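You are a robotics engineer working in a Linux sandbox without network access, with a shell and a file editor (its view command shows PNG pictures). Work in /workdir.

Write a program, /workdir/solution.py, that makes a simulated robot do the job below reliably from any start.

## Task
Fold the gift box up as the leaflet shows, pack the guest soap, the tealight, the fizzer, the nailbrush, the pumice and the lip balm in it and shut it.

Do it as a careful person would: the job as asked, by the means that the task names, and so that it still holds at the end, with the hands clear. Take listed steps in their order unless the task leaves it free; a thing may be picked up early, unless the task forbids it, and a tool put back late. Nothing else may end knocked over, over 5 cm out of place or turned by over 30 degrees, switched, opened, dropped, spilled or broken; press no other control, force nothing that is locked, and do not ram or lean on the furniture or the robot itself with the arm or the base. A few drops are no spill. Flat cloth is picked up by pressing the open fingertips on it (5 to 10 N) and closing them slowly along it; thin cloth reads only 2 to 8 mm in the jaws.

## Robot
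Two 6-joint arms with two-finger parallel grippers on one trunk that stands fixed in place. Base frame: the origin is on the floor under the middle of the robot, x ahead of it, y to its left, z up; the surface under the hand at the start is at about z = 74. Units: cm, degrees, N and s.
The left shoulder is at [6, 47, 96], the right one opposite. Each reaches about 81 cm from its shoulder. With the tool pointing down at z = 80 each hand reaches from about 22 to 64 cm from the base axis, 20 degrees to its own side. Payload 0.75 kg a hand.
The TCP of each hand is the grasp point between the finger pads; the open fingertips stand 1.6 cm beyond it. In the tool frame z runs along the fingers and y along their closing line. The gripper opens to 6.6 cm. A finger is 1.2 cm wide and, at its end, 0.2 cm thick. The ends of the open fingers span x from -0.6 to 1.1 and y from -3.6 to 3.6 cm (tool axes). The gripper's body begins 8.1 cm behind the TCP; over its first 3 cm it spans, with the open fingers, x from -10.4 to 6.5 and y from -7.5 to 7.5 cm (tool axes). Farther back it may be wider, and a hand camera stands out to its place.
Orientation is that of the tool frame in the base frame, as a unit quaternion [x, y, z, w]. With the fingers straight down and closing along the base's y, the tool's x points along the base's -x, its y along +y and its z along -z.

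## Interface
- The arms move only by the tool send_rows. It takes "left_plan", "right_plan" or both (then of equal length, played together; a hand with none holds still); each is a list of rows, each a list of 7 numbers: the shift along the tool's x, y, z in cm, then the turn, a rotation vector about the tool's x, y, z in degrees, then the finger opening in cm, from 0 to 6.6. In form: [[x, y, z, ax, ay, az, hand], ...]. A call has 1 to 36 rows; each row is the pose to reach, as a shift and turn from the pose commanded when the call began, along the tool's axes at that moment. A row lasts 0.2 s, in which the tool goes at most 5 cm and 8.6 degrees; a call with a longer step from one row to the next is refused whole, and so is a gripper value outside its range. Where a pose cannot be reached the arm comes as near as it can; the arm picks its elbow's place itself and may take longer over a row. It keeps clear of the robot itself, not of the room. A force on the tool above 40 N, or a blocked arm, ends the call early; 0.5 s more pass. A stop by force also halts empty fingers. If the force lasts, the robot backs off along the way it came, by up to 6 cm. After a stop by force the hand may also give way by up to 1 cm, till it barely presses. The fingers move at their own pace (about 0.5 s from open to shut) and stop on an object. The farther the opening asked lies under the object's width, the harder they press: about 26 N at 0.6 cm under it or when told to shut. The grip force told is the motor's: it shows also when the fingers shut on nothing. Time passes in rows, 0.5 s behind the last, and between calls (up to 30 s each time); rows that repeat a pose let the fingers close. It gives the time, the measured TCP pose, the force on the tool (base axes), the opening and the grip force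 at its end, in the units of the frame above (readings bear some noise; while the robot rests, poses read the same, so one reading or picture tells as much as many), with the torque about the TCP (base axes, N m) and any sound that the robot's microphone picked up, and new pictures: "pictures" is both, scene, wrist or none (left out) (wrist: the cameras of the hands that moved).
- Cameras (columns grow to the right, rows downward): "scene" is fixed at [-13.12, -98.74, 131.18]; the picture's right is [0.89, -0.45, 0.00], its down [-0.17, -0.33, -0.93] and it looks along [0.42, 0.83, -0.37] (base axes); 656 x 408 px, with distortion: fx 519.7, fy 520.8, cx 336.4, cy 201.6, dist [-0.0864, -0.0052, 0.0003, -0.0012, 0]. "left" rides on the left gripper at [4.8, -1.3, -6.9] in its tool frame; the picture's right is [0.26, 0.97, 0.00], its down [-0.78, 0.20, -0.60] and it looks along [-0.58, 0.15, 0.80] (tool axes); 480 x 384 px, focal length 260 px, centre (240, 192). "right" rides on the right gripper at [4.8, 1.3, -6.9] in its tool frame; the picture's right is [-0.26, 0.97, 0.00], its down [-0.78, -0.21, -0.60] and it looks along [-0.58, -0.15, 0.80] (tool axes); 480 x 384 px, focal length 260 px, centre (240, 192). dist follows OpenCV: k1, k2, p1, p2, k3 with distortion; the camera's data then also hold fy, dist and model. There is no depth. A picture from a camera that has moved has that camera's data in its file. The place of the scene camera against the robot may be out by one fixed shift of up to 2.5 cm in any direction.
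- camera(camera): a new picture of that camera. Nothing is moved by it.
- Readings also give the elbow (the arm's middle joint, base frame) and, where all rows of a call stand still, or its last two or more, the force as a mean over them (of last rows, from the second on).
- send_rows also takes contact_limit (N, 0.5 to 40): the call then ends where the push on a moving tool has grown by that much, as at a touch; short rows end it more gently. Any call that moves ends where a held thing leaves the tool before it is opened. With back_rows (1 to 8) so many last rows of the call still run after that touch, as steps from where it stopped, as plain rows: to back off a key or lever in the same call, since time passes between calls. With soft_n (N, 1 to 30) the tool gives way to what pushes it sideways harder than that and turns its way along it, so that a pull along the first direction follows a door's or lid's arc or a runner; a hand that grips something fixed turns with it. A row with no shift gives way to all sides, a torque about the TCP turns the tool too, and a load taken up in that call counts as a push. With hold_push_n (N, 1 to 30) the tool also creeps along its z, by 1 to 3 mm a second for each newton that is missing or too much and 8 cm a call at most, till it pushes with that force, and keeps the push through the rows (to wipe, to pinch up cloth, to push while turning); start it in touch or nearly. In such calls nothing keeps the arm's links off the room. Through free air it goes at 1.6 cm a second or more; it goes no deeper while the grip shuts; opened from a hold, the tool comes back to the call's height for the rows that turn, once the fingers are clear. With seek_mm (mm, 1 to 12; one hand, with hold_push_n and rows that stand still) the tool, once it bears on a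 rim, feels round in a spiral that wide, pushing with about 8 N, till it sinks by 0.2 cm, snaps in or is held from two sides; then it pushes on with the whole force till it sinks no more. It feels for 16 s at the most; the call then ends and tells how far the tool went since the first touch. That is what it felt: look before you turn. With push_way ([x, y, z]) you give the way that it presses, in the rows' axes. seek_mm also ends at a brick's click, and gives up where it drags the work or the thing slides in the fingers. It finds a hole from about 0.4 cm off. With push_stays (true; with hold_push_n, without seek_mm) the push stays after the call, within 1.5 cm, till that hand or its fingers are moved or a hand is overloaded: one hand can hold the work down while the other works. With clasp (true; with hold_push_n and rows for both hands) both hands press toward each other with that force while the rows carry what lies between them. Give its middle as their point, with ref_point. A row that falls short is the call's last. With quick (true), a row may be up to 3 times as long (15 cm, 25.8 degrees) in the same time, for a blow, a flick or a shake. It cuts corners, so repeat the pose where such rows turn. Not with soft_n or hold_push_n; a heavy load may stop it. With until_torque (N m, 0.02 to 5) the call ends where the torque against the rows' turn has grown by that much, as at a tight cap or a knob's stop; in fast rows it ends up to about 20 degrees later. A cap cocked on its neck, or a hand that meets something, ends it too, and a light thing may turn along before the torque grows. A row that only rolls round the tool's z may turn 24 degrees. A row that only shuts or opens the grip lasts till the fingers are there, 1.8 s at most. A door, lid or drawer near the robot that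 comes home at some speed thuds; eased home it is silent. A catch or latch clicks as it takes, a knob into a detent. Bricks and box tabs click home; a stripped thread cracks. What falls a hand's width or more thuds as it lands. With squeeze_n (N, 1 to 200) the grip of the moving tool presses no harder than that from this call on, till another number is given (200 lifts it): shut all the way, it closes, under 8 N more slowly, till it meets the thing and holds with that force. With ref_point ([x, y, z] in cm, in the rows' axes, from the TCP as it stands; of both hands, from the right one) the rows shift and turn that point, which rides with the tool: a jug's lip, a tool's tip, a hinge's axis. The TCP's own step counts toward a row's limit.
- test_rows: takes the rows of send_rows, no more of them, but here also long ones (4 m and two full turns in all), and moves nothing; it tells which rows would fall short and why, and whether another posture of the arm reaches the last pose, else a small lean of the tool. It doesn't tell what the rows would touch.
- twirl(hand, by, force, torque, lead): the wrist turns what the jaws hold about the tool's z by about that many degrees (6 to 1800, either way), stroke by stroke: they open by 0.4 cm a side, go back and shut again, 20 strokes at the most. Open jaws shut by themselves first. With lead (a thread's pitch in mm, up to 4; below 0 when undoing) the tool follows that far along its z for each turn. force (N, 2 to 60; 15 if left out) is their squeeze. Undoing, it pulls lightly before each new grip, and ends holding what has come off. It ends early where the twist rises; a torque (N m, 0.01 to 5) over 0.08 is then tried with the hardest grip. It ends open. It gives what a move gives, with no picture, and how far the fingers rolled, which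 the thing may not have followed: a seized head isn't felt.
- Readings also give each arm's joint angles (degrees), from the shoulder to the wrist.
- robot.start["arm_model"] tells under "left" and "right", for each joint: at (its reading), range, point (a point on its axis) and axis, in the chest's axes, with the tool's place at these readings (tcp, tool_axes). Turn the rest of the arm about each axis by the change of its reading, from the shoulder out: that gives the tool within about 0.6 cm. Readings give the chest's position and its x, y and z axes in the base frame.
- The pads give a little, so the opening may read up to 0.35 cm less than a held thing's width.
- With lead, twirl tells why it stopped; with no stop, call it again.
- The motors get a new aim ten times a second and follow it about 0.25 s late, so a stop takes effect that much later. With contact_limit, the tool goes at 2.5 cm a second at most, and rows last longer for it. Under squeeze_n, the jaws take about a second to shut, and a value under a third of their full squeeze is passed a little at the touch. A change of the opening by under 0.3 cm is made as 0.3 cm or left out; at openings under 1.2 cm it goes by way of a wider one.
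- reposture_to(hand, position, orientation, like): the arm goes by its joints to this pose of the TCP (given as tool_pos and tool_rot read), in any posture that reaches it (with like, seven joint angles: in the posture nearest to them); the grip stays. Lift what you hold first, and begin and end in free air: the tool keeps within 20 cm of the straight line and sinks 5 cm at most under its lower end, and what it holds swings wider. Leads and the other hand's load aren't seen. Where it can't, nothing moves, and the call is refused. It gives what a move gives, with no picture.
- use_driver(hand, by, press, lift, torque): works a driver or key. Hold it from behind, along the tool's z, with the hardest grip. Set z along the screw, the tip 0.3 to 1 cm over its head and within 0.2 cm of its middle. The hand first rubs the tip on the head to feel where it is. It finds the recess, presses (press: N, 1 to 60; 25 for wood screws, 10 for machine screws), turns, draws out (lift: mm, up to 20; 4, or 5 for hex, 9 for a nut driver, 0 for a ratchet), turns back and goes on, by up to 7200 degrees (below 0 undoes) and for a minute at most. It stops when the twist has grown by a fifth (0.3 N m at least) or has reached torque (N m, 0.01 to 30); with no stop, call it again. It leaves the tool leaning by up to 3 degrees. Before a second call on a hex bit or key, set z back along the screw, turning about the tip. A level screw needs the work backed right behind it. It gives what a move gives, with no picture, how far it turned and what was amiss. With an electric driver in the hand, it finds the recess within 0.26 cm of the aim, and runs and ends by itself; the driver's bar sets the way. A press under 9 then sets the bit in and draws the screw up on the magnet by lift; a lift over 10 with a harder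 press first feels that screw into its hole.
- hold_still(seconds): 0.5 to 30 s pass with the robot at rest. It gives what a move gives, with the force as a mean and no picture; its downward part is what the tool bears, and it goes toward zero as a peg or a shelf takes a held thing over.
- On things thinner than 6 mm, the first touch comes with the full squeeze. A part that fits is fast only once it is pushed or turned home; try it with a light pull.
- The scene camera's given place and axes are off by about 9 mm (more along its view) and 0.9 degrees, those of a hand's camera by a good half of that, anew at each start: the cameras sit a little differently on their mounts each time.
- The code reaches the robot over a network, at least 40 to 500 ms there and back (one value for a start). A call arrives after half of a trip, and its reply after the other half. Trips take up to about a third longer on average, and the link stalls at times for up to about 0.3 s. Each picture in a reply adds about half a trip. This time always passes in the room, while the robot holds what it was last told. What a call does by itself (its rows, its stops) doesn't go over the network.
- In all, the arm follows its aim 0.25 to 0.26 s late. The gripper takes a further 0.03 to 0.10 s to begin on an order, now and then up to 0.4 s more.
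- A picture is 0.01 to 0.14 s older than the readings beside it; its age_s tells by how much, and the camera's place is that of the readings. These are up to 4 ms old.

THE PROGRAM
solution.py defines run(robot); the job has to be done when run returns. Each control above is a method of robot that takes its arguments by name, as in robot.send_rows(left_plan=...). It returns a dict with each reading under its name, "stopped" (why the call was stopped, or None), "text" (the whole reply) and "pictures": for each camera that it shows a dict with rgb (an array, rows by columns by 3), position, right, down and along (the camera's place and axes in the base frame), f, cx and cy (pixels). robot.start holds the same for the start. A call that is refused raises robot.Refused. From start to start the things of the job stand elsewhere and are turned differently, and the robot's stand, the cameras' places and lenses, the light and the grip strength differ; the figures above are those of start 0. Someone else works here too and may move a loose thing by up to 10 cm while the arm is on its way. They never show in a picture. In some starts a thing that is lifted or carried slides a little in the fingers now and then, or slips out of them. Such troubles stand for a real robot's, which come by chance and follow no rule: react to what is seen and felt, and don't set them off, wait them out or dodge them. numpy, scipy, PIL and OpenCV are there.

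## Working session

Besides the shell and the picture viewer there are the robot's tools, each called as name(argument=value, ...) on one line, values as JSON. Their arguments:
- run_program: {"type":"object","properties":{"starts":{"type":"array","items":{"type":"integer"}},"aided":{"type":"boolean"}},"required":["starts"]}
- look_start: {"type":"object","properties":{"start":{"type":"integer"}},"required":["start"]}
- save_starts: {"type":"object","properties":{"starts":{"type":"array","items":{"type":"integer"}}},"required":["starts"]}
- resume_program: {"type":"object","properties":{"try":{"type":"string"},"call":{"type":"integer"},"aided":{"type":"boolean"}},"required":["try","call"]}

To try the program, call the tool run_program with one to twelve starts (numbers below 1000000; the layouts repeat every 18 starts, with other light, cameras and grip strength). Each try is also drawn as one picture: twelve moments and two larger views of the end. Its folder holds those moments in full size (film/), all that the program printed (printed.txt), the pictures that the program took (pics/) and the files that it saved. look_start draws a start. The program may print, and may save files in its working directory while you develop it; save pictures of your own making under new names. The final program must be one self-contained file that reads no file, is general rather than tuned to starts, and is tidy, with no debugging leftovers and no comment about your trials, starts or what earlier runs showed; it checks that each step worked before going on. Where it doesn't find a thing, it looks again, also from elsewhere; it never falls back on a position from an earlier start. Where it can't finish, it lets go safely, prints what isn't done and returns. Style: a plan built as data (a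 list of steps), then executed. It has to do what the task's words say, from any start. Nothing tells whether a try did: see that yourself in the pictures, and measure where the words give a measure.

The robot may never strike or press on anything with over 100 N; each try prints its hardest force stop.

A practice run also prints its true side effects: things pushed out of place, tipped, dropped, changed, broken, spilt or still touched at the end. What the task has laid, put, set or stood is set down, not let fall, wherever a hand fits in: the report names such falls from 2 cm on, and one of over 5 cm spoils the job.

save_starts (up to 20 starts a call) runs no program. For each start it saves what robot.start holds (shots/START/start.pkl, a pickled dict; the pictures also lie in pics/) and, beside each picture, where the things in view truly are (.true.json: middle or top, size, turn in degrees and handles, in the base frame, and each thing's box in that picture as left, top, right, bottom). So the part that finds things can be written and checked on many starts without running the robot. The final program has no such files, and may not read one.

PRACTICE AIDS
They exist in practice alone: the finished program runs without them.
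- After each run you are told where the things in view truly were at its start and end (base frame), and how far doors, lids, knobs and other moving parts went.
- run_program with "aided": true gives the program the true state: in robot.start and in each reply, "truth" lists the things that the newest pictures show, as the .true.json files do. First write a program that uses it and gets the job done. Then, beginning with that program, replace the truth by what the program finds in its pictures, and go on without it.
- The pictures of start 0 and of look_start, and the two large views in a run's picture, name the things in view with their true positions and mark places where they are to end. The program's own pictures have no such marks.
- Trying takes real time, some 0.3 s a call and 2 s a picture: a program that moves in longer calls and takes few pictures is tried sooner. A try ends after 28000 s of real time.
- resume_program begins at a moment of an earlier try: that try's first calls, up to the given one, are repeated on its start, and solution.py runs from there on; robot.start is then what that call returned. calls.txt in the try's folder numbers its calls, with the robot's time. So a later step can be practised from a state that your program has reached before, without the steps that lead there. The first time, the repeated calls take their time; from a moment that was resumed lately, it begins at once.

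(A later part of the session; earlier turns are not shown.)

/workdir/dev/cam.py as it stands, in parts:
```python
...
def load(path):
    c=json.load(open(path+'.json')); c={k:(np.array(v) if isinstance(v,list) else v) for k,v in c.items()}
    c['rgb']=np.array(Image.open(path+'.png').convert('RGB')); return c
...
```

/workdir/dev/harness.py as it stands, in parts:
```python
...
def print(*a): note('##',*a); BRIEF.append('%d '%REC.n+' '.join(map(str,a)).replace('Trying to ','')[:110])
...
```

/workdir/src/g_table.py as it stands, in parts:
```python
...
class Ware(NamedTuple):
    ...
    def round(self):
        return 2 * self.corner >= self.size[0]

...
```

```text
truly, at the start (base frame, cm): gift box middle [41.2, 0.0, 74.1], turned 38.0 degrees; guest soap middle [30.8, 36.6, 74.9], turned 43.0 degrees; gift box inside top [41.1, 0.1, 74.3], turned 38.0 degrees; tealight middle [45.9, 26.1, 74.8], turned 11.0 degrees; fizzer middle [51.4, 34.4, 74.9], turned -141.0 degrees; nailbrush middle [38.4, -30.1, 74.9], turned 36.0 degrees; pumice middle [49.7, -46.2, 74.9], turned -162.0 degrees; lip balm middle [48.0, -29.7, 74.9], turned -10.0 degrees; gift box left front ear middle [38.3, -15.0, 74.1], turned to -0.0 degrees (shut 90.0, open 0.0); gift box left side middle [32.1, -7.1, 74.1], turned to 0.0 degrees (shut 90.0, open 0.0); gift box front wall middle [47.2, -7.7, 74.1], turned to -0.0 degrees (shut 90.0, open 0.0); gift box wall top middle [48.9, -9.9, 74.1], turned to -0.0 degrees (shut 90.0, open 0.0); gift box inner wall middle [50.5, -11.9, 74.1], turned to 0.0 degrees (shut 90.0, open 0.0); gift box lid middle [29.5, 15.0, 74.1], turned to -0.0 degrees (shut 90.0, open 0.0); gift box back wall middle [35.2, 7.7, 74.1], turned to -0.0 degrees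 (shut 90.0, open 0.0); gift box right lid wing middle [37.6, 21.7, 74.1], turned to 0.0 degrees (shut 90.0, open 0.0)
truly, at the end (base frame, cm): gift box wall top middle [38.4, -7.9, 78.9], turned to 78.3 degrees (shut 90.0, open 0.0); gift box front wall middle [38.4, -8.2, 76.5], turned to 89.5 degrees (shut 90.0, open 0.0); gift box inner wall middle [38.5, -7.5, 76.7], turned to 100.6 degrees (shut 90.0, open 0.0); gift box back wall middle [39.4, 6.7, 76.5], turned to 87.5 degrees (shut 90.0, open 0.0); leaflet middle [72.5, -16.8, 87.3], turned -85.0 degrees; gift box lid middle [39.0, -0.1, 78.5], turned to 95.2 degrees (shut 90.0, open 0.0)
truly, parts that move: gift box left front ear turns from 90 (shut) to 0 (open) degrees: -0 at the start, -78.9 to 161.8 on the way, 89.6 at the end; gift box left side turns from 90 (shut) to 0 (open) degrees: 0 at the start, 0 to 161.5 on the way, 91.5 at the end; gift box front wall turns from 90 (shut) to 0 (open) degrees: -0 at the start, -0 to 90.6 on the way, 89.5 at the end; gift box wall top turns from 90 (shut) to 0 (open) degrees: -0 at the start, -0 to 98.4 on the way, 78.3 at the end; gift box inner wall turns from 90 (shut) to 0 (open) degrees: 0 at the start, -1.4 to 109.6 on the way, 100.6 at the end; gift box lid turns from 90 (shut) to 0 (open) degrees: -0 at the start, -0.4 to 95.2 on the way, 95.2 at the end; gift box back wall turns from 90 (shut) to 0 (open) degrees: -0 at the start, -0 to 90.5 on the way, 87.5 at the end; gift box right lid wing turns from 90 (shut) to 0 (open) degrees: 0 at the start, 0 to 172 on the way, 90.6 at the end
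Trying to fold up the near side: the finger did not get under the left side.
The box is folded, packed and shut.

start 126: the program ran to its end; ended at 1399 s after 496 calls; force stops 0; side effects: none; picture: runs/078_start126/film.png
truly, at the start (base frame, cm): gift box middle [42.5, 11.0, 74.1], turned 179.0 degrees; gift box inside top [42.5, 10.8, 74.3], turned 179.0 degrees; tealight middle [49.9, 47.4, 74.8], turned -75.0 degrees; fizzer middle [41.1, 34.4, 74.9], turned 77.0 degrees; nailbrush middle [54.8, -31.2, 74.9], turned 130.0 degrees; pumice middle [64.9, -18.9, 74.9], turned -116.0 degrees; lip balm middle [36.8, -27.7, 74.9], turned 26.0 degrees; gift box right lid wing middle [31.8, -8.2, 74.1], turned to 0.0 degrees (shut 90.0, open 0.0); gift box right back ear middle [30.9, 1.5, 74.1], turned to 0.0 degrees (shut 90.0, open 0.0); gift box inner wall middle [42.7, 26.1, 74.1], turned to 0.0 degrees (shut 90.0, open 0.0); gift box wall top middle [42.7, 23.5, 74.1], turned to -0.0 degrees (shut 90.0, open 0.0); gift box front wall middle [42.7, 20.8, 74.1], turned to -0.0 degrees (shut 90.0, open 0.0); gift box lid middle [42.3, -8.0, 74.1], turned to 0.0 degrees (shut 90.0, open 0.0); gift box back wall middle [42.4, 1.2, 74.1], turned to -0.0 degrees (shut 90.0, open 0.0); gift box lid flap middle [42.1, -16.8, 74.1], turned to 0.0 degrees (shut 90.0, open 0.0); gift box right front ear middle [31.2, 21.2, 74.1], turned to -0.0 degrees (shut 90.0, open 0.0)
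truly, at the end (base frame, cm): gift box middle [40.1, 0.5, 74.1], turned 180.0 degrees; guest soap middle [45.0, -2.7, 75.2], turned 90.0 degrees; gift box inside top [40.1, 0.3, 74.3], turned 180.0 degrees; tealight middle [39.0, 2.5, 75.1], turned 164.0 degrees; fizzer middle [34.7, 2.5, 75.2], turned 49.0 degrees; nailbrush middle [39.8, -3.5, 75.2], turned -88.0 degrees; pumice middle [35.2, -3.1, 75.2], turned 92.0 degrees; lip balm middle [44.1, 2.9, 75.2], turned -18.0 degrees; gift box wall top middle [40.2, 7.6, 78.9], turned to 87.5 degrees (shut 90.0, open 0.0); gift box front wall middle [40.2, 7.9, 76.5], turned to 89.4 degrees (shut 90.0, open 0.0); gift box back wall middle [40.1, -7.0, 76.5], turned to 87.5 degrees (shut 90.0, open 0.0); gift box inner wall middle [40.2, 7.2, 76.6], turned to 91.7 degrees (shut 90.0, open 0.0); gift box lid middle [40.1, -0.2, 78.6], turned to 94.9 degrees (shut 90.0, open 0.0); leaflet middle [70.9, 12.7, 87.3], turned -88.0 degrees
truly, parts that move: gift box right lid wing turns from 90 (shut) to 0 (open) degrees: 0 at the start, 0 to 172 on the way, 92.9 at the end; gift box right back ear turns from 90 (shut) to 0 (open) degrees: 0 at the start, -78.9 to 163.6 on the way, 89.4 at the end; gift box inner wall turns from 90 (shut) to 0 (open) degrees: 0 at the start, 0 to 109.7 on the way, 91.7 at the end; gift box wall top turns from 90 (shut) to 0 (open) degrees: -0 at the start, -0.1 to 98.6 on the way, 87.5 at the end; gift box front wall turns from 90 (shut) to 0 (open) degrees: -0 at the start, -0 to 90.7 on the way, 89.4 at the end; gift box lid turns from 90 (shut) to 0 (open) degrees: 0 at the start, -0.4 to 94.9 on the way, 94.9 at the end; gift box back wall turns from 90 (shut) to 0 (open) degrees: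 -0 at the start, -0.7 to 90.5 on the way, 87.5 at the end; gift box lid flap turns from 90 (shut) to 0 (open) degrees: 0 at the start, 0 to 127.5 on the way, 84.8 at the end
Trying to shut the lid: the lid does not stay shut.
The box is folded, packed and shut.

start 127: the program ran to its end; ended at 1099 s after 437 calls; force stops 0; side effects: none; picture: runs/078_start127/film.png
truly, at the start (base frame, cm): gift box middle [49.9, -15.4, 74.1], turned 14.0 degrees; guest soap middle [50.5, 25.0, 74.9], turned -20.0 degrees; gift box inside top [49.9, -15.2, 74.3], turned 14.0 degrees; tealight middle [46.1, 35.4, 74.8], turned 77.0 degrees; fizzer middle [36.5, 26.5, 74.9], turned -120.0 degrees; nailbrush middle [55.9, -49.7, 74.9], turned -102.0 degrees; pumice middle [34.2, -39.6, 74.9], turned -78.0 degrees; lip balm middle [56.6, -39.7, 74.9], turned 109.0 degrees; gift box left side middle [38.8, -18.2, 74.1], turned to 0.0 degrees (shut 90.0, open 0.0); gift box left front ear middle [41.2, -27.8, 74.1], turned to -0.0 degrees (shut 90.0, open 0.0); gift box left lid wing middle [35.0, 0.8, 74.1], turned to 0.0 degrees (shut 90.0, open 0.0); gift box left back ear middle [36.4, -8.7, 74.1], turned to 0.0 degrees (shut 90.0, open 0.0); gift box lid flap middle [43.1, 11.6, 74.1], turned to 0.0 degrees (shut 90.0, open 0.0); gift box front wall middle [52.3, -24.8, 74.1], turned to -0.0 degrees (shut 90.0, open 0.0); gift box lid middle [45.3, 3.1, 74.1], turned to 0.0 degrees (shut 90.0, open 0.0); gift box wall top middle [53.0, -27.4, 74.1], turned to -0.0 degrees (shut 90.0, open 0.0)
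truly, at the end (base frame, cm): gift box inside top [37.6, -3.0, 74.3], turned -5.0 degrees; gift box wall top middle [36.9, -10.2, 78.9], turned to 82.0 degrees (shut 90.0, open 0.0); gift box front wall middle [36.9, -10.5, 76.5], turned to 89.4 degrees (shut 90.0, open 0.0); gift box inner wall middle [37.0, -9.8, 76.6], turned to 97.0 degrees (shut 90.0, open 0.0); gift box lid middle [37.6, -2.4, 78.5], turned to 95.2 degrees (shut 90.0, open 0.0); gift box back wall middle [38.3, 4.3, 76.5], turned to 87.5 degrees (shut 90.0, open 0.0); gift box right side middle [46.6, -4.0, 76.5], turned to 91.6 degrees (shut 90.0, open 0.0)
truly, parts that move: gift box left side turns from 90 (shut) to 0 (open) degrees: 0 at the start, 0 to 161.1 on the way, 89.7 at the end; gift box left front ear turns from 90 (shut) to 0 (open) degrees: -0 at the start, -78.9 to 165.4 on the way, 89.6 at the end; gift box left lid wing turns from 90 (shut) to 0 (open) degrees: 0 at the start, 0 to 172 on the way, 90.9 at the end; gift box left back ear turns from 90 (shut) to 0 (open) degrees: 0 at the start, -78.9 to 167.3 on the way, 89.7 at the end; gift box lid flap turns from 90 (shut) to 0 (open) degrees: 0 at the start, 0 to 122.4 on the way, 84.5 at the end; gift box front wall turns from 90 (shut) to 0 (open) degrees: -0 at the start, -0 to 90.6 on the way, 89.4 at the end; gift box lid turns from 90 (shut) to 0 (open) degrees: 0 at the start, -0.4 to 95.2 on the way, 95.2 at the end; gift box wall top turns from 90 (shut) to 0 (open) degrees: -0 at the start, -1.4 to 98.3 on the way, 82 at the end
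Trying to pack the tealight: the tealight is not in the fingers.
The box is folded, packed and shut.

start 130: the program ran to its end; ended at 1133 s after 460 calls; force stops 0; side effects: none; picture: runs/078_start130/film.png
truly, at the start (base frame, cm): gift box middle [48.7, -5.1, 74.1], turned -174.0 degrees; guest soap middle [62.9, 22.5, 74.9], turned 46.0 degrees; gift box inside top [48.7, -5.2, 74.3], turned -174.0 degrees; tealight middle [66.6, 14.6, 74.8], turned -96.0 degrees; fizzer middle [43.8, 25.6, 74.9], turned 82.0 degrees; nailbrush middle [58.7, -47.1, 74.9], turned 85.0 degrees; pumice middle [43.1, -41.0, 74.9], turned 12.0 degrees; lip balm middle [49.7, -43.4, 74.9], turned -87.0 degrees; gift box right lid wing middle [40.2, -25.3, 74.1], turned to 0.0 degrees (shut 90.0, open 0.0); gift box right back ear middle [38.2, -15.9, 74.1], turned to 0.0 degrees (shut 90.0, open 0.0); gift box lid middle [50.6, -24.0, 74.1], turned to 0.0 degrees (shut 90.0, open 0.0); gift box right side middle [37.2, -6.2, 74.1], turned to 0.0 degrees (shut 90.0, open 0.0); gift box back wall middle [49.7, -14.8, 74.1], turned to -0.0 degrees (shut 90.0, open 0.0); gift box lid flap middle [51.4, -32.7, 74.1], turned to 0.0 degrees (shut 90.0, open 0.0); gift box right front ear middle [36.3, 3.8, 74.1], turned to -0.0 degrees (shut 90.0, open 0.0); gift box left lid wing middle [61.0, -23.3, 74.1], turned to 0.0 degrees (shut 90.0, open 0.0)
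truly, at the end (base frame, cm): gift box middle [42.8, -2.1, 74.1], turned -177.0 degrees; guest soap middle [47.6, -4.9, 75.2], turned -87.0 degrees; gift box inside top [42.9, -2.3, 74.3], turned -177.0 degrees; tealight middle [41.5, 0.7, 75.1], turned 30.0 degrees; fizzer middle [37.4, 0.2, 75.2], turned -5.0 degrees; nailbrush middle [42.8, -4.9, 75.2], turned -87.0 degrees; pumice middle [37.9, -5.1, 75.2], turned 93.0 degrees; lip balm middle [46.6, 1.3, 75.2], turned 111.0 degrees; gift box back wall middle [43.3, -9.6, 76.5], turned to 87.5 degrees (shut 90.0, open 0.0); gift box right back ear middle [36.7, -9.5, 76.5], turned to 89.4 degrees (shut 90.0, open 0.0); gift box wall top middle [42.5, 5.0, 78.9], turned to 83.2 degrees (shut 90.0, open 0.0); gift box left back ear middle [49.7, -8.8, 76.5], turned to 89.6 degrees (shut 90.0, open 0.0); gift box front wall middle [42.4, 5.3, 76.5], turned to 89.4 degrees (shut 90.0, open 0.0); gift box lid middle [42.9, -2.8, 78.5], turned to 95.2 degrees (shut 90.0, open 0.0); gift box inner wall middle [42.5, 4.6, 76.6], turned to 95.9 degrees (shut 90.0, open 0.0); gift box lid flap middle [42.5, 4.2, 76.3], turned to 84.5 degrees (shut 90.0, open 0.0)
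truly, parts that move: gift box right lid wing turns from 90 (shut) to 0 (open) degrees: 0 at the start, 0 to 172 on the way, 89.6 at the end; gift box right back ear turns from 90 (shut) to 0 (open) degrees: 0 at the start, -78.9 to 164.7 on the way, 89.4 at the end; gift box lid turns from 90 (shut) to 0 (open) degrees: 0 at the start, -0.2 to 95.2 on the way, 95.2 at the end; gift box right side turns from 90 (shut) to 0 (open) degrees: 0 at the start, -0.1 to 161.7 on the way, 90 at the end; gift box back wall turns from 90 (shut) to 0 (open) degrees: -0 at the start, -1.9 to 90.5 on the way, 87.5 at the end; gift box lid flap turns from 90 (shut) to 0 (open) degrees: 0 at the start, 0 to 126.9 on the way, 84.5 at the end; gift box right front ear turns from 90 (shut) to 0 (open) degrees: -0 at the start, -78.9 to 168.9 on the way, 89.6 at the end; gift box left lid wing turns from 90 (shut) to 0 (open) degrees: 0 at the start, 0 to 172 on the way, 90.2 at the end
The box is folded, packed and shut.

start 135: the program ran to its end; ended at 1158 s after 471 calls; force stops 0; side effects: none; picture: runs/078_start135/film.png
truly, at the start (base frame, cm): gift box middle [44.5, -4.4, 74.1], turned 3.0 degrees; guest soap middle [66.4, 21.2, 74.9], turned 10.0 degrees; gift box inside top [44.5, -4.3, 74.3], turned 3.0 degrees; tealight middle [25.5, 22.1, 74.8], turned 41.0 degrees; fizzer middle [30.2, 35.8, 74.9], turned -24.0 degrees; nailbrush middle [48.6, -41.5, 74.9], turned -21.0 degrees; pumice middle [46.7, -35.0, 74.9], turned 10.0 degrees; lip balm middle [56.9, -35.1, 74.9], turned 30.0 degrees; gift box left back ear middle [32.4, 4.6, 74.1], turned to 0.0 degrees (shut 90.0, open 0.0); gift box left lid wing middle [32.9, 14.3,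 74.1], turned to 0.0 degrees (shut 90.0, open 0.0); gift box back wall middle [43.9, 5.3, 74.1], turned to -0.0 degrees (shut 90.0, open 0.0); gift box lid middle [43.4, 14.6, 74.1], turned to 0.0 degrees (shut 90.0, open 0.0); gift box left side middle [33.0, -5.1, 74.1], turned to 0.0 degrees (shut 90.0, open 0.0); gift box left front ear middle [33.6, -15.1, 74.1], turned to -0.0 degrees (shut 90.0, open 0.0); gift box lid flap middle [42.9, 23.4, 74.1], turned to 0.0 degrees (shut 90.0, open 0.0); gift box front wall middle [45.0, -14.2, 74.1], turned to -0.0 degrees (shut 90.0, open 0.0)
truly, at the end (base frame, cm): gift box inside top [37.3, -6.9, 74.3], turned 0.0 degrees; gift box wall top middle [37.3, -14.2, 78.9], turned to 83.9 degrees (shut 90.0, open 0.0); gift box front wall middle [37.3, -14.5, 76.5], turned to 89.4 degrees (shut 90.0, open 0.0); gift box inner wall middle [37.3, -13.8, 76.6], turned to 95.2 degrees (shut 90.0, open 0.0); gift box lid middle [37.3, -6.4, 78.6], turned to 94.9 degrees (shut 90.0, open 0.0); gift box right side middle [46.4, -7.0, 76.5], turned to 89.7 degrees (shut 90.0, open 0.0); gift box right lid wing middle [46.0, -6.5, 76.8], turned to 88.9 degrees (shut 90.0, open 0.0); gift box left lid wing middle [28.7, -6.7, 76.8], turned to 92.7 degrees (shut 90.0, open 0.0); gift box left side middle [28.1, -7.1, 76.5], turned to 89.7 degrees (shut 90.0, open 0.0)
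truly, parts that move: gift box left back ear turns from 90 (shut) to 0 (open) degrees: 0 at the start, -78.9 to 152.4 on the way, 89.4 at the end; gift box left lid wing turns from 90 (shut) to 0 (open) degrees: 0 at the start, 0 to 172 on the way, 92.7 at the end; gift box back wall turns from 90 (shut) to 0 (open) degrees: -0 at the start, -0.2 to 90.5 on the way, 87.5 at the end; gift box lid turns from 90 (shut) to 0 (open) degrees: 0 at the start, -0.7 to 94.9 on the way, 94.9 at the end; gift box left side turns from 90 (shut) to 0 (open) degrees: 0 at the start, 0 to 161.5 on the way, 89.7 at the end; gift box left front ear turns from 90 (shut) to 0 (open) degrees: -0 at the start, -78.9 to 168.4 on the way, 89.6 at the end; gift box lid flap turns from 90 (shut) to 0 (open) degrees: 0 at the start, 0 to 124.1 on the way, 84.8 at the end; gift box front wall turns from 90 (shut) to 0 (open) degrees: -0 at the start, -0 to 90.8 on the way, 89.4 at the end
The box is folded, packed and shut.

start 139: the program ran to its end; ended at 1065 s after 451 calls; force stops 0; side effects: none; picture: runs/078_start139/film.png
truly, at the start (base frame, cm): gift box middle [47.9, 3.4, 74.1], turned 160.0 degrees; guest soap middle [40.4, 25.6, 74.9], turned -45.0 degrees; gift box inside top [47.8, 3.2, 74.3], turned 160.0 degrees; tealight middle [42.7, 32.4, 74.8], turned 81.0 degrees; fizzer middle [59.2, 23.1, 74.9], turned 1.0 degrees; nailbrush middle [66.3, -44.6, 74.9], turned 17.0 degrees; pumice middle [68.4, -20.2, 74.9], turned 47.0 degrees; lip balm middle [66.2, -36.1, 74.9], turned 142.0 degrees; gift box right side middle [37.1, 7.3, 74.1], turned to 0.0 degrees (shut 90.0, open 0.0); gift box right front ear middle [40.5, 16.7, 74.1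], turned to -0.0 degrees (shut 90.0, open 0.0); gift box right back ear middle [33.7, -1.8, 74.1], turned to 0.0 degrees (shut 90.0, open 0.0); gift box right lid wing middle [31.4, -11.2, 74.1], turned to 0.0 degrees (shut 90.0, open 0.0); gift box front wall middle [51.2, 12.6, 74.1], turned to -0.0 degrees (shut 90.0, open 0.0); gift box back wall middle [44.5, -5.8, 74.1], turned to -0.0 degrees (shut 90.0, open 0.0); gift box wall top middle [52.1, 15.1, 74.1], turned to -0.0 degrees (shut 90.0, open 0.0); gift box inner wall middle [53.0, 17.6, 74.1], turned to 0.0 degrees (shut 90.0, open 0.0)
truly, at the end (base frame, cm): gift box middle [39.0, -4.3, 74.1], turned -174.0 degrees; guest soap middle [43.6, -6.9, 75.2], turned -86.0 degrees; gift box inside top [39.0, -4.5, 74.3], turned -174.0 degrees; tealight middle [37.7, -1.8, 75.1], turned -36.0 degrees; fizzer middle [33.4, -2.3, 75.2], turned -113.0 degrees; nailbrush middle [38.8, -7.6, 75.2], turned 96.0 degrees; pumice middle [34.4, -7.9, 75.2], turned 96.0 degrees; lip balm middle [42.9, -0.9, 75.2], turned -171.0 degrees; gift box back wall middle [39.8, -11.8, 76.5], turned to 87.5 degrees (shut 90.0, open 0.0); gift box right back ear middle [33.3, -12.1, 76.5], turned to 89.4 degrees (shut 90.0, open 0.0); gift box left back ear middle [46.1, -10.7, 76.4], turned to 89.5 degrees (shut 90.0, open 0.0); gift box lid middle [39.0, -5.0, 78.5], turned to 95.2 degrees (shut 90.0, open 0.0); gift box wall top middle [38.2, 2.7, 78.9], turned to 82.5 degrees (shut 90.0, open 0.0); gift box right lid wing middle [30.4, -5.8, 76.7], turned to 90.8 degrees (shut 90.0, open 0.0); gift box left lid wing middle [47.5, -3.9, 76.7], turned to 95.1 degrees (shut 90.0, open 0.0); gift box right side middle [29.9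, -5.3, 76.5], turned to 90.6 degrees (shut 90.0, open 0.0)
truly, parts that move: gift box right side turns from 90 (shut) to 0 (open) degrees: 0 at the start, 0 to 161.4 on the way, 90.6 at the end; gift box right front ear turns from 90 (shut) to 0 (open) degrees: -0 at the start, -78.9 to 171.1 on the way, 89.6 at the end; gift box right back ear turns from 90 (shut) to 0 (open) degrees: 0 at the start, -78.9 to 166.8 on the way, 89.4 at the end; gift box right lid wing turns from 90 (shut) to 0 (open) degrees: 0 at the start, 0 to 172 on the way, 90.8 at the end; gift box front wall turns from 90 (shut) to 0 (open) degrees: -0 at the start, -0 to 90.7 on the way, 89.4 at the end; gift box back wall turns from 90 (shut) to 0 (open) degrees: -0 at the start, -0 to 90.5 on the way, 87.5 at the end; gift box wall top turns from 90 (shut) to 0 (open) degrees: -0 at the start, -0 to 98.7 on the way, 82.5 at the end; gift box inner wall turns from 90 (shut) to 0 (open) degrees: 0 at the start, -1.4 to 109.3 on the way, 96.5 at the end
Trying to pack the pumice: the pumice is not in the fingers.
The box is folded, packed and shut.

start 140: the program ran to its end; ended at 1104 s after 434 calls; force stops 0; side effects: none; picture: runs/078_start140/film.png
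truly, at the start (base frame, cm): gift box middle [45.6, 9.4, 74.1], turned 164.0 degrees; guest soap middle [55.0, 50.1, 74.9], turned -63.0 degrees; gift box inside top [45.5, 9.2, 74.3], turned 164.0 degrees; tealight middle [59.1, 28.1, 74.8], turned 160.0 degrees; fizzer middle [45.0, 35.1, 74.9], turned -40.0 degrees; nailbrush middle [53.5, -43.6, 74.9], turned 31.0 degrees; pumice middle [74.4, -30.0, 74.9], turned -125.0 degrees; lip balm middle [37.3, -35.9, 74.9], turned 52.0 degrees; gift box right side middle [34.5, 12.6, 74.1], turned to 0.0 degrees (shut 90.0, open 0.0); gift box right front ear middle [37.3, 22.2, 74.1], turned to -0.0 degrees (shut 90.0, open 0.0); gift box front wall middle [48.3, 18.8, 74.1], turned to -0.0 degrees (shut 90.0, open 0.0); gift box wall top middle [49.0, 21.3, 74.1], turned to -0.0 degrees (shut 90.0, open 0.0); gift box inner wall middle [49.8, 23.9, 74.1], turned to 0.0 degrees (shut 90.0, open 0.0); gift box right back ear middle [31.8, 3.2, 74.1], turned to 0.0 degrees (shut 90.0, open 0.0); gift box lid flap middle [37.8, -17.4, 74.1], turned to 0.0 degrees (shut 90.0, open 0.0); gift box right lid wing middle [30.1, -6.3, 74.1], turned to 0.0 degrees (shut 90.0, open 0.0)
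truly, at the end (base frame, cm): gift box middle [37.8, -6.7, 74.1], turned -176.0 degrees; guest soap middle [42.6, -9.3, 75.2], turned 93.0 degrees; gift box inside top [37.9, -6.9, 74.3], turned -176.0 degrees; tealight middle [36.4, -3.9, 75.1], turned -75.0 degrees; fizzer middle [32.5, -4.6, 75.2], turned -67.0 degrees; nailbrush middle [37.9, -10.0, 75.2], turned -86.0 degrees; pumice middle [33.3, -10.3, 75.2], turned 94.0 degrees; lip balm middle [41.8, -3.7, 75.2], turned -4.0 degrees; gift box back wall middle [38.4, -14.2, 76.5], turned to 87.5 degrees (shut 90.0, open 0.0); gift box left back ear middle [44.9, -13.4, 76.5], turned to 89.4 degrees (shut 90.0, open 0.0); gift box right back ear middle [31.9, -14.3, 76.5], turned to 89.5 degrees (shut 90.0, open 0.0); gift box lid middle [37.9, -7.5, 78.5], turned to 95.2 degrees (shut 90.0, open 0.0); gift box left lid wing middle [46.5, -6.6, 76.7], turned to 91.2 degrees (shut 90.0, open 0.0); gift box right lid wing middle [29.2, -7.9, 76.7], turned to 88.6 degrees (shut 90.0, open 0.0); gift box left side middle [47.0, -6.1, 76.5], turned to 89.7 degrees (shut 90.0, open 0.0); gift box right side middle [28.7, -7.4, 76.5], turned to 90.9 degrees (shut 90.0, open 0.0)
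truly, parts that move: gift box right side turns from 90 (shut) to 0 (open) degrees: 0 at the start, 0 to 161.9 on the way, 90.9 at the end; gift box right front ear turns from 90 (shut) to 0 (open) degrees: -0 at the start, -78.9 to 172 on the way, 89.6 at the end; gift box front wall turns from 90 (shut) to 0 (open) degrees: -0 at the start, -0 to 90.7 on the way, 89.5 at the end; gift box wall top turns from 90 (shut) to 0 (open) degrees: -0 at the start, -1.5 to 98.4 on the way, 81.2 at the end; gift box inner wall turns from 90 (shut) to 0 (open) degrees: 0 at the start, -1.1 to 99.9 on the way, 97.9 at the end; gift box right back ear turns from 90 (shut) to 0 (open) degrees: 0 at the start, -78.9 to 167.4 on the way, 89.5 at the end; gift box lid flap turns from 90 (shut) to 0 (open) degrees: 0 at the start, 0 to 123.1 on the way, 84.4 at the end; gift box right lid wing turns from 90 (shut) to 0 (open) degrees: 0 at the start, 0 to 172 on the way, 88.6 at the end
Trying to pack the guest soap: the guest soap is not in the fingers.
The box is folded, packed and shut.

start 143: the program ran to its end; ended at 1053 s after 447 calls; force stops 0; side effects: none; picture: runs/078_start143/film.png
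truly, at the start (base frame, cm): gift box middle [41.2, 0.0, 74.1], turned 38.0 degrees; guest soap middle [30.8, 36.6, 74.9], turned 43.0 degrees; gift box inside top [41.1, 0.1, 74.3], turned 38.0 degrees; tealight middle [45.9, 26.1, 74.8], turned 11.0 degrees; fizzer middle [51.4, 34.4, 74.9], turned -141.0 degrees; nailbrush middle [38.4, -30.1, 74.9], turned 36.0 degrees; pumice middle [49.7, -46.2, 74.9], turned -162.0 degrees; lip balm middle [48.0, -29.7, 74.9], turned -10.0 degrees; gift box left side middle [32.1, -7.1, 74.1], turned to 0.0 degrees (shut 90.0, open 0.0); gift box left front ear middle [38.3, -15.0, 74.1], turned to -0.0 degrees (shut 90.0, open 0.0); gift box left back ear middle [26.2, 0.6, 74.1], turned to 0.0 degrees (shut 90.0, open 0.0); gift box front wall middle [47.2, -7.7, 74.1], turned to -0.0 degrees (shut 90.0, open 0.0); gift box wall top middle [48.9, -9.9, 74.1], turned to -0.0 degrees (shut 90.0, open 0.0); gift box lid middle [29.5, 15.0, 74.1], turned to -0.0 degrees (shut 90.0, open 0.0); gift box inner wall middle [50.5, -11.9, 74.1], turned to 0.0 degrees (shut 90.0, open 0.0); gift box back wall middle [35.2, 7.7, 74.1], turned to -0.0 degrees (shut 90.0, open 0.0)
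truly, at the end (base frame, cm): gift box middle [38.2, -8.0, 74.1], turned -2.0 degrees; gift box wall top middle [38.0, -15.1, 78.9], turned to 80.8 degrees (shut 90.0, open 0.0); gift box front wall middle [38.0, -15.5, 76.5], turned to 89.5 degrees (shut 90.0, open 0.0); gift box inner wall middle [38.0, -14.8, 76.6], turned to 98.3 degrees (shut 90.0, open 0.0); gift box lid middle [38.2, -7.3, 78.5], turned to 95.2 degrees (shut 90.0, open 0.0); gift box right side middle [47.3, -8.3, 76.5], turned to 91.6 degrees (shut 90.0, open 0.0); gift box left side middle [29.0, -7.8, 76.5], turned to 89.7 degrees (shut 90.0, open 0.0); leaflet middle [72.5, -16.8, 87.3], turned -85.0 degrees
truly, parts that move: gift box left side turns from 90 (shut) to 0 (open) degrees: 0 at the start, 0 to 161.6 on the way, 89.7 at the end; gift box left front ear turns from 90 (shut) to 0 (open) degrees: -0 at the start, -78.9 to 165.3 on the way, 89.6 at the end; gift box left back ear turns from 90 (shut) to 0 (open) degrees: 0 at the start, -78.9 to 167.7 on the way, 89.4 at the end; gift box front wall turns from 90 (shut) to 0 (open) degrees: -0 at the start, -0 to 90.6 on the way, 89.5 at the end; gift box wall top turns from 90 (shut) to 0 (open) degrees: -0 at the start, -1.5 to 98.6 on the way, 80.8 at the end; gift box lid turns from 90 (shut) to 0 (open) degrees: -0 at the start, -0.6 to 95.2 on the way, 95.2 at the end; gift box inner wall turns from 90 (shut) to 0 (open) degrees: 0 at the start, -1.1 to 110.1 on the way, 98.3 at the end; gift box back wall turns from 90 (shut) to 0 (open) degrees: -0 at the start, -0.1 to 90.5 on the way, 87.5 at the end
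Trying to pack the fizzer: the fizzer is not in the fingers.
The box is folded, packed and shut.

start 145: the program ran to its end; ended at 1606 s after 545 calls; force stops 0; side effects: none; picture: runs/078_start145/film.png
truly, at the start (base frame, cm): gift box middle [49.9, -15.4, 74.1], turned 14.0 degrees; guest soap middle [50.5, 25.0, 74.9], turned -20.0 degrees; gift box inside top [49.9, -15.2, 74.3], turned 14.0 degrees; tealight middle [46.1, 35.4, 74.8], turned 77.0 degrees; fizzer middle [36.5, 26.5, 74.9], turned -120.0 degrees; nailbrush middle [55.9, -49.7, 74.9], turned -102.0 degrees; pumice middle [34.2, -39.6, 74.9], turned -78.0 degrees; lip balm middle [56.6, -39.7, 74.9], turned 109.0 degrees; gift box left front ear middle [41.2, -27.8, 74.1], turned to -0.0 degrees (shut 90.0, open 0.0); gift box lid flap middle [43.1, 11.6, 74.1], turned to 0.0 degrees (shut 90.0, open 0.0); gift box wall top middle [53.0, -27.4, 74.1], turned to -0.0 degrees (shut 90.0, open 0.0); gift box left lid wing middle [35.0, 0.8, 74.1], turned to 0.0 degrees (shut 90.0, open 0.0); gift box front wall middle [52.3, -24.8, 74.1], turned to -0.0 degrees (shut 90.0, open 0.0); gift box inner wall middle [53.6, -30.0, 74.1], turned to 0.0 degrees (shut 90.0, open 0.0); gift box left side middle [38.8, -18.2, 74.1], turned to 0.0 degrees (shut 90.0, open 0.0); gift box lid middle [45.3, 3.1, 74.1], turned to 0.0 degrees (shut 90.0, open 0.0)
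truly, at the end (base frame, cm): gift box middle [36.9, 12.2, 74.1], turned -1.0 degrees; guest soap middle [32.3, 15.4, 75.2], turned -91.0 degrees; fizzer middle [29.9, 30.8, 74.9], turned -120.0 degrees; nailbrush middle [55.9, -49.7, 74.9], turned -102.0 degrees; pumice middle [34.2, -39.6, 74.9], turned -78.0 degrees; lip balm middle [56.6, -39.7, 74.9], turned 109.0 degrees; gift box lid flap middle [37.2, 35.4, 85.2], turned to 66.3 degrees (shut 90.0, open 0.0); gift box right lid wing middle [45.7, 28.9, 81.6], turned to 92.6 degrees (shut 90.0, open 0.0); gift box lid middle [37.1, 29.6, 79.9], turned to -0.7 degrees (shut 90.0, open 0.0); gift box left lid wing middle [28.6, 29.1, 81.6], turned to 94.3 degrees (shut 90.0, open 0.0); gift box right back ear middle [43.4, 19.1, 76.4], turned to 89.9 degrees (shut 90.0, open 0.0); gift box back wall middle [37.0, 21.6, 75.3], turned to 30.3 degrees (shut 90.0, open 0.0); gift box left back ear middle [30.5, 19.5, 76.5], turned to 85.7 degrees (shut 90.0, open 0.0); gift box right side middle [46.0, 12.0, 76.5], turned to 91.5 degrees (shut 90.0, open 0.0); gift box left side middle [27.8, 12.3, 76.5], turned to 90.2 degrees (shut 90.0, open 0.0); gift box wall top middle [36.8, 5.1, 78.9], turned to 79.9 degrees (shut 90.0, open 0.0)
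truly, parts that move: gift box left front ear turns from 90 (shut) to 0 (open) degrees: -0 at the start, -77 to 165.7 on the way, 89.6 at the end; gift box lid flap turns from 90 (shut) to 0 (open) degrees: 0 at the start, 0 to 118.6 on the way, 66.3 at the end; gift box wall top turns from 90 (shut) to 0 (open) degrees: -0 at the start, -0.1 to 98.5 on the way, 79.9 at the end; gift box left lid wing turns from 90 (shut) to 0 (open) degrees: 0 at the start, 0 to 172 on the way, 94.3 at the end; gift box front wall turns from 90 (shut) to 0 (open) degrees: -0 at the start, -0 to 90.6 on the way, 89.5 at the end; gift box inner wall turns from 90 (shut) to 0 (open) degrees: 0 at the start, 0 to 109.5 on the way, 99.1 at the end; gift box left side turns from 90 (shut) to 0 (open) degrees: 0 at the start, 0 to 160.4 on the way, 90.2 at the end; gift box lid turns from 90 (shut) to 0 (open) degrees: 0 at the start, -0.7 to 0.1 on the way, -0.7 at the end
Trying to pack the fizzer: the fizzer is not found.
Trying to pack the fizzer: the fizzer is not found.
Trying to pack the fizzer: the fizzer is not found.
Trying to pack the fizzer: the fizzer is not found.
Trying to pack the fizzer: the fizzer is not found.
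Trying to pack the fizzer: the fizzer is not found.
Trying to pack the fizzer: the fizzer is not found.
Trying to pack the fizzer: the fizzer is not found.
Trying to pack the fizzer: the fizzer is not found.
Not done: pack the fizzer; pack the nailbrush; pack the pumice; pack the lip balm; shut the lid.
```

```bash
cd /workdir && python - <<'E'
import glob,cv2,numpy as np
p=sorted(glob.glob('runs/078_start145/pics/*.png')); print(len(p))
names=[x.split('/')[-1][:-4] for x in p]; print(' '.join(names[58:110]))
E
awk '{print}' runs/078_start145/calls.txt | sed -n '330,400p' | cut -c1-90 | awk '{printf "%s | ", $0} END {print ""}' | cut -c1-1500
```

```text
249
197_right 198_right 202_left 207_right 233_right 238_right 246_right 247_right 252_left 257_left 260_right 267_right 268_right 274_left 278_left 283_left 288_right 292_right 296_left 298_right 303_left 308_left 308_right 312_left 312_right 313_left 318_left 318_right 320_left 330_left 333_right 334_right 340_left 345_left 345_right 349_left 349_right 350_left 360_left 363_right 364_right 371_right 372_right 378_left 383_left 383_right 387_left 387_right 392_left 392_right 393_left 398_left
330 912.8 s send_rows | 331 915.8 s send_rows | 332 920.6 s send_rows | 333 923.7 s send_rows | 334 926.8 s send_rows | 335 930.1 s send_rows | 336 934.7 s send_rows | 337 937.8 s send_rows | 338 940.9 s send_rows | 339 944.2 s send_rows | 340 948.6 s send_rows | 341 951.6 s send_rows | 342 954.5 s send_rows | 343 956.9 s send_rows | 344 959.3 s send_rows | 345 962.5 s send_rows | 346 967.0 s send_rows | 347 970.0 s send_rows | 348 974.2 s send_rows | 349 976.7 s send_rows | 350 980.7 s send_rows | 351 981.8 s send_rows | 352 982.9 s send_rows | 353 984.0 s send_rows | 354 985.0 s send_rows | 355 986.3 s send_rows | 356 987.3 s send_rows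 | 357 988.3 s send_rows | 358 989.4 s send_rows | 359 990.4 s send_rows | 360 991.5 s send_rows | 361 995.2 s send_rows | 362 998.4 s send_rows | 363 1001.1 s send_rows | 364 1004.3 s send_rows | 365 1006.9 s send_rows | 366 1012.5 s send_rows | 367 1014.1 s send_rows | 368 1015.7 s send_rows | 369 1017.6 s send_rows | 370 1020.5 s send_rows | 371 1023.1 s send_rows | 372 1025.0 s send_rows | 373 1027.8 s send_rows | 374 1031.0 s send_rows | 375 1033.8 s send_rows | 376 1035.4 s send_rows | 377 1037.8 s send_rows | 378 1042.1 s send_rows | 379 1044.0 s send_rows | 380 1047.7 s send_rows | 381 1051.0 s send_rows | 382 1052.7 s send_rows | 383 1054.7 s send_rows | 384 1056.5 s send_rows | 385 1061.1 s send_rows | 386 1062.7 s send_rows | 387 1065.2 s send_rows | 388 1069.2 s send_rows | 389 1071.2 s send_rows | 390 1075.6 s send_rows | 391 1079
```

View /workdir/runs/078_start145/film.png

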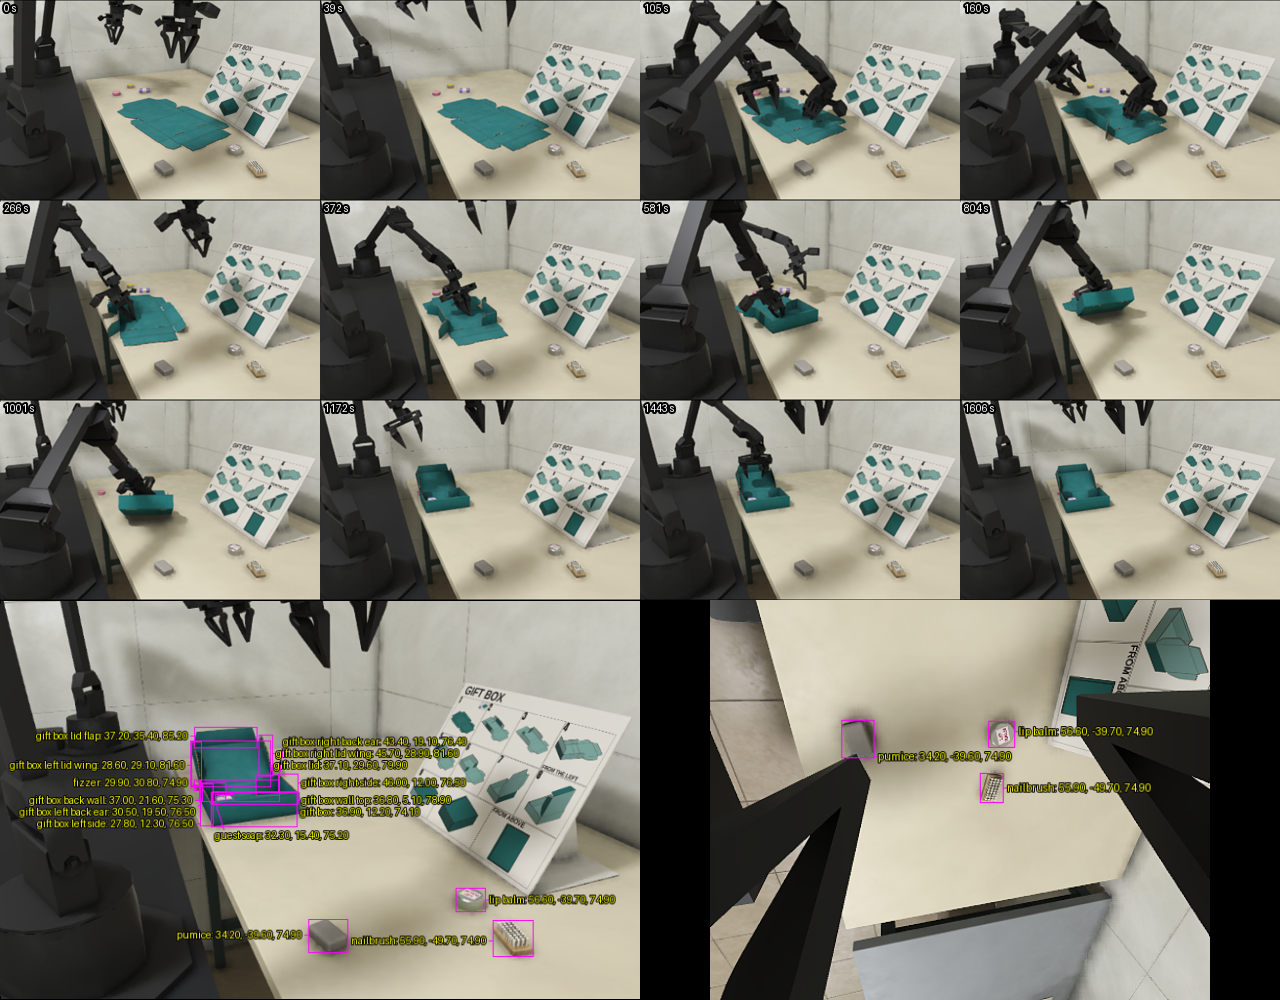

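```bash
cd /workdir && python - <<'E'
import glob,cv2,numpy as np
p=sorted(glob.glob('runs/078_start145/pics/*.png')); p=[x for x in p if 360<=int(x.split('/')[-1][:3])<=446]
print(len(p),' '.join(x.split('/')[-1][:5] for x in p))
t=[]
for x in p[:30]:
    im=cv2.resize(cv2.imread(x),(240,192)); cv2.putText(im,x.split('/')[-1][:5],(4,16),0,0.55,(0,0,255),2); t.append(im)
while len(t)%6: t.append(0*t[0])
cv2.imwrite('v/a.png',np.vstack([np.hstack(t[i:i+6]) for i in range(0,len(t),6)]))
E
```

```text
25 360_l 363_r 364_r 371_r 372_r 378_l 383_l 383_r 387_l 387_r 392_l 392_r 393_l 398_l 398_r 399_l 413_l 417_r 418_r 425_l 427_l 432_l 437_l 438_l 443_l
```

View /workdir/v/a.png

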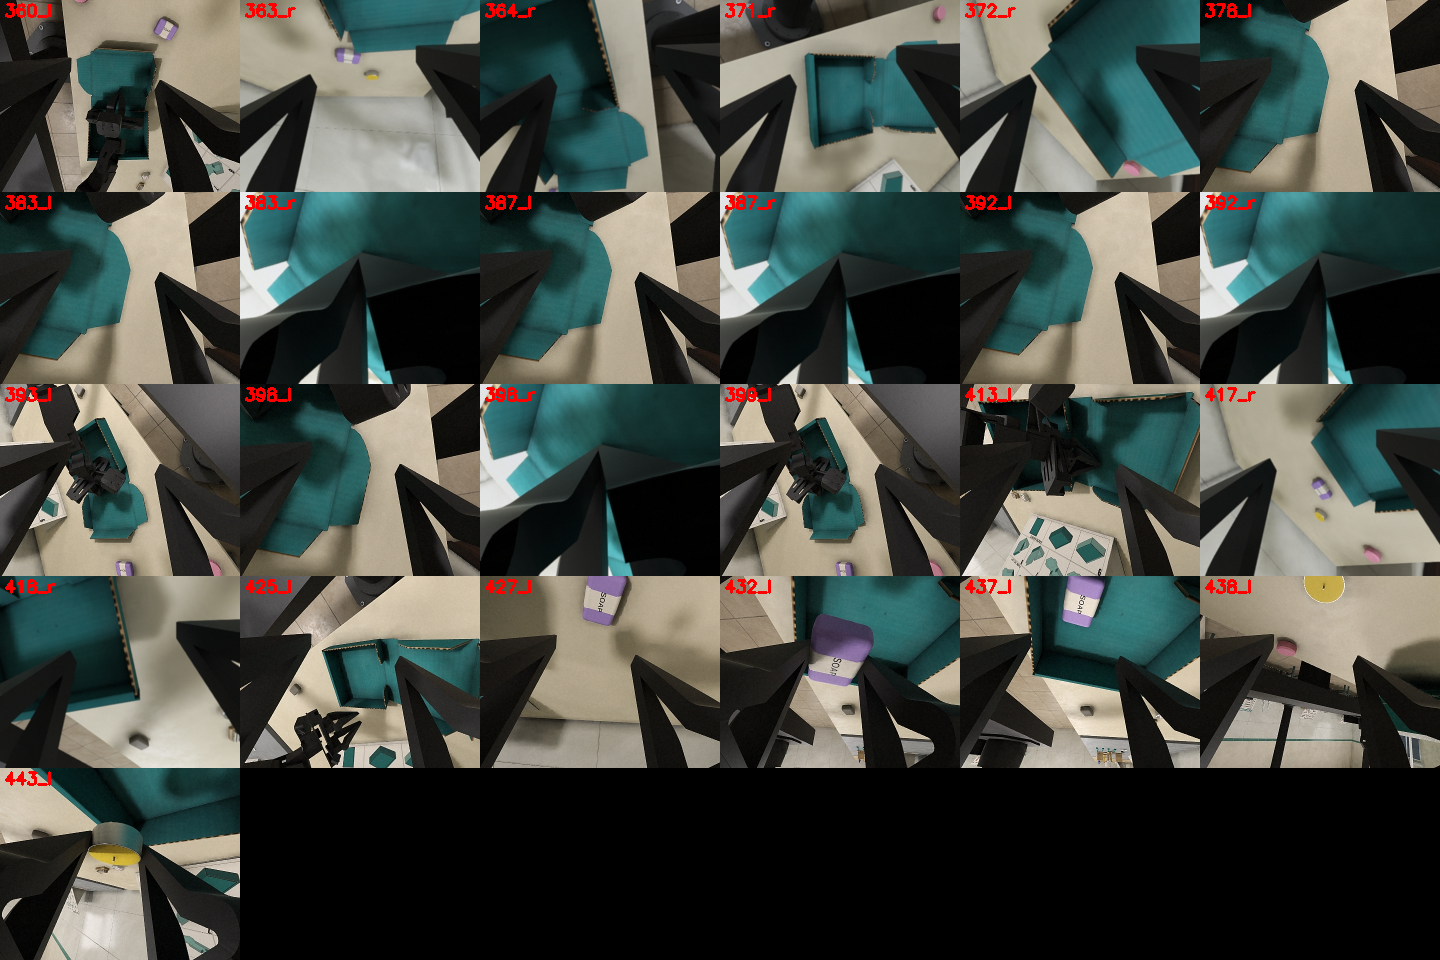

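```bash
cd /workdir && python - <<'E'
import glob,cv2,numpy as np,json
P=sorted(glob.glob('runs/078_start145/pics/*.png')); num=lambda x:int(x.split('/')[-1][:3])
p=[x for x in P if 444<=num(x)][:12]+[x for x in P if num(x)<40][-6:]
t=[]
for x in p:
    im=cv2.resize(cv2.imread(x),(240,192)); cv2.putText(im,x.split('/')[-1][:5],(4,16),0,0.55,(0,0,255),2); t.append(im)
    j=json.load(open(x[:-3]+'json')); print(x.split('/')[-1][:5],np.round(j['position']),end='; ')
cv2.imwrite('v/a.png',np.vstack([np.hstack(t[i:i+6]) for i in range(0,len(t),6)]))
E
```

```text
447_l [35. -6. 87.]; 448_l [31. -9. 92.]; 455_l [ 24.  -5. 107.]; 456_l [37. 19. 88.]; 458_l [ 30.   4. 109.]; 459_l [ 23.   8. 109.]; 460_l [ 27.   8. 114.]; 461_l [ 26.  -3. 103.]; 462_l [ 66.  51. 113.]; 463_l [ 36.  12. 112.]; 464_l [ 42.  33. 118.]; 465_l [ 54.  38. 119.]; 022_r [ 46. -56. 121.]; 024_r [ 38. -26. 125.]; 025_r [ 30. -38. 123.]; 028_r [ 51. -14.  91.]; 038_r [ 32. -25. 109.]; 039_r [48. -8. 93.]; 
```

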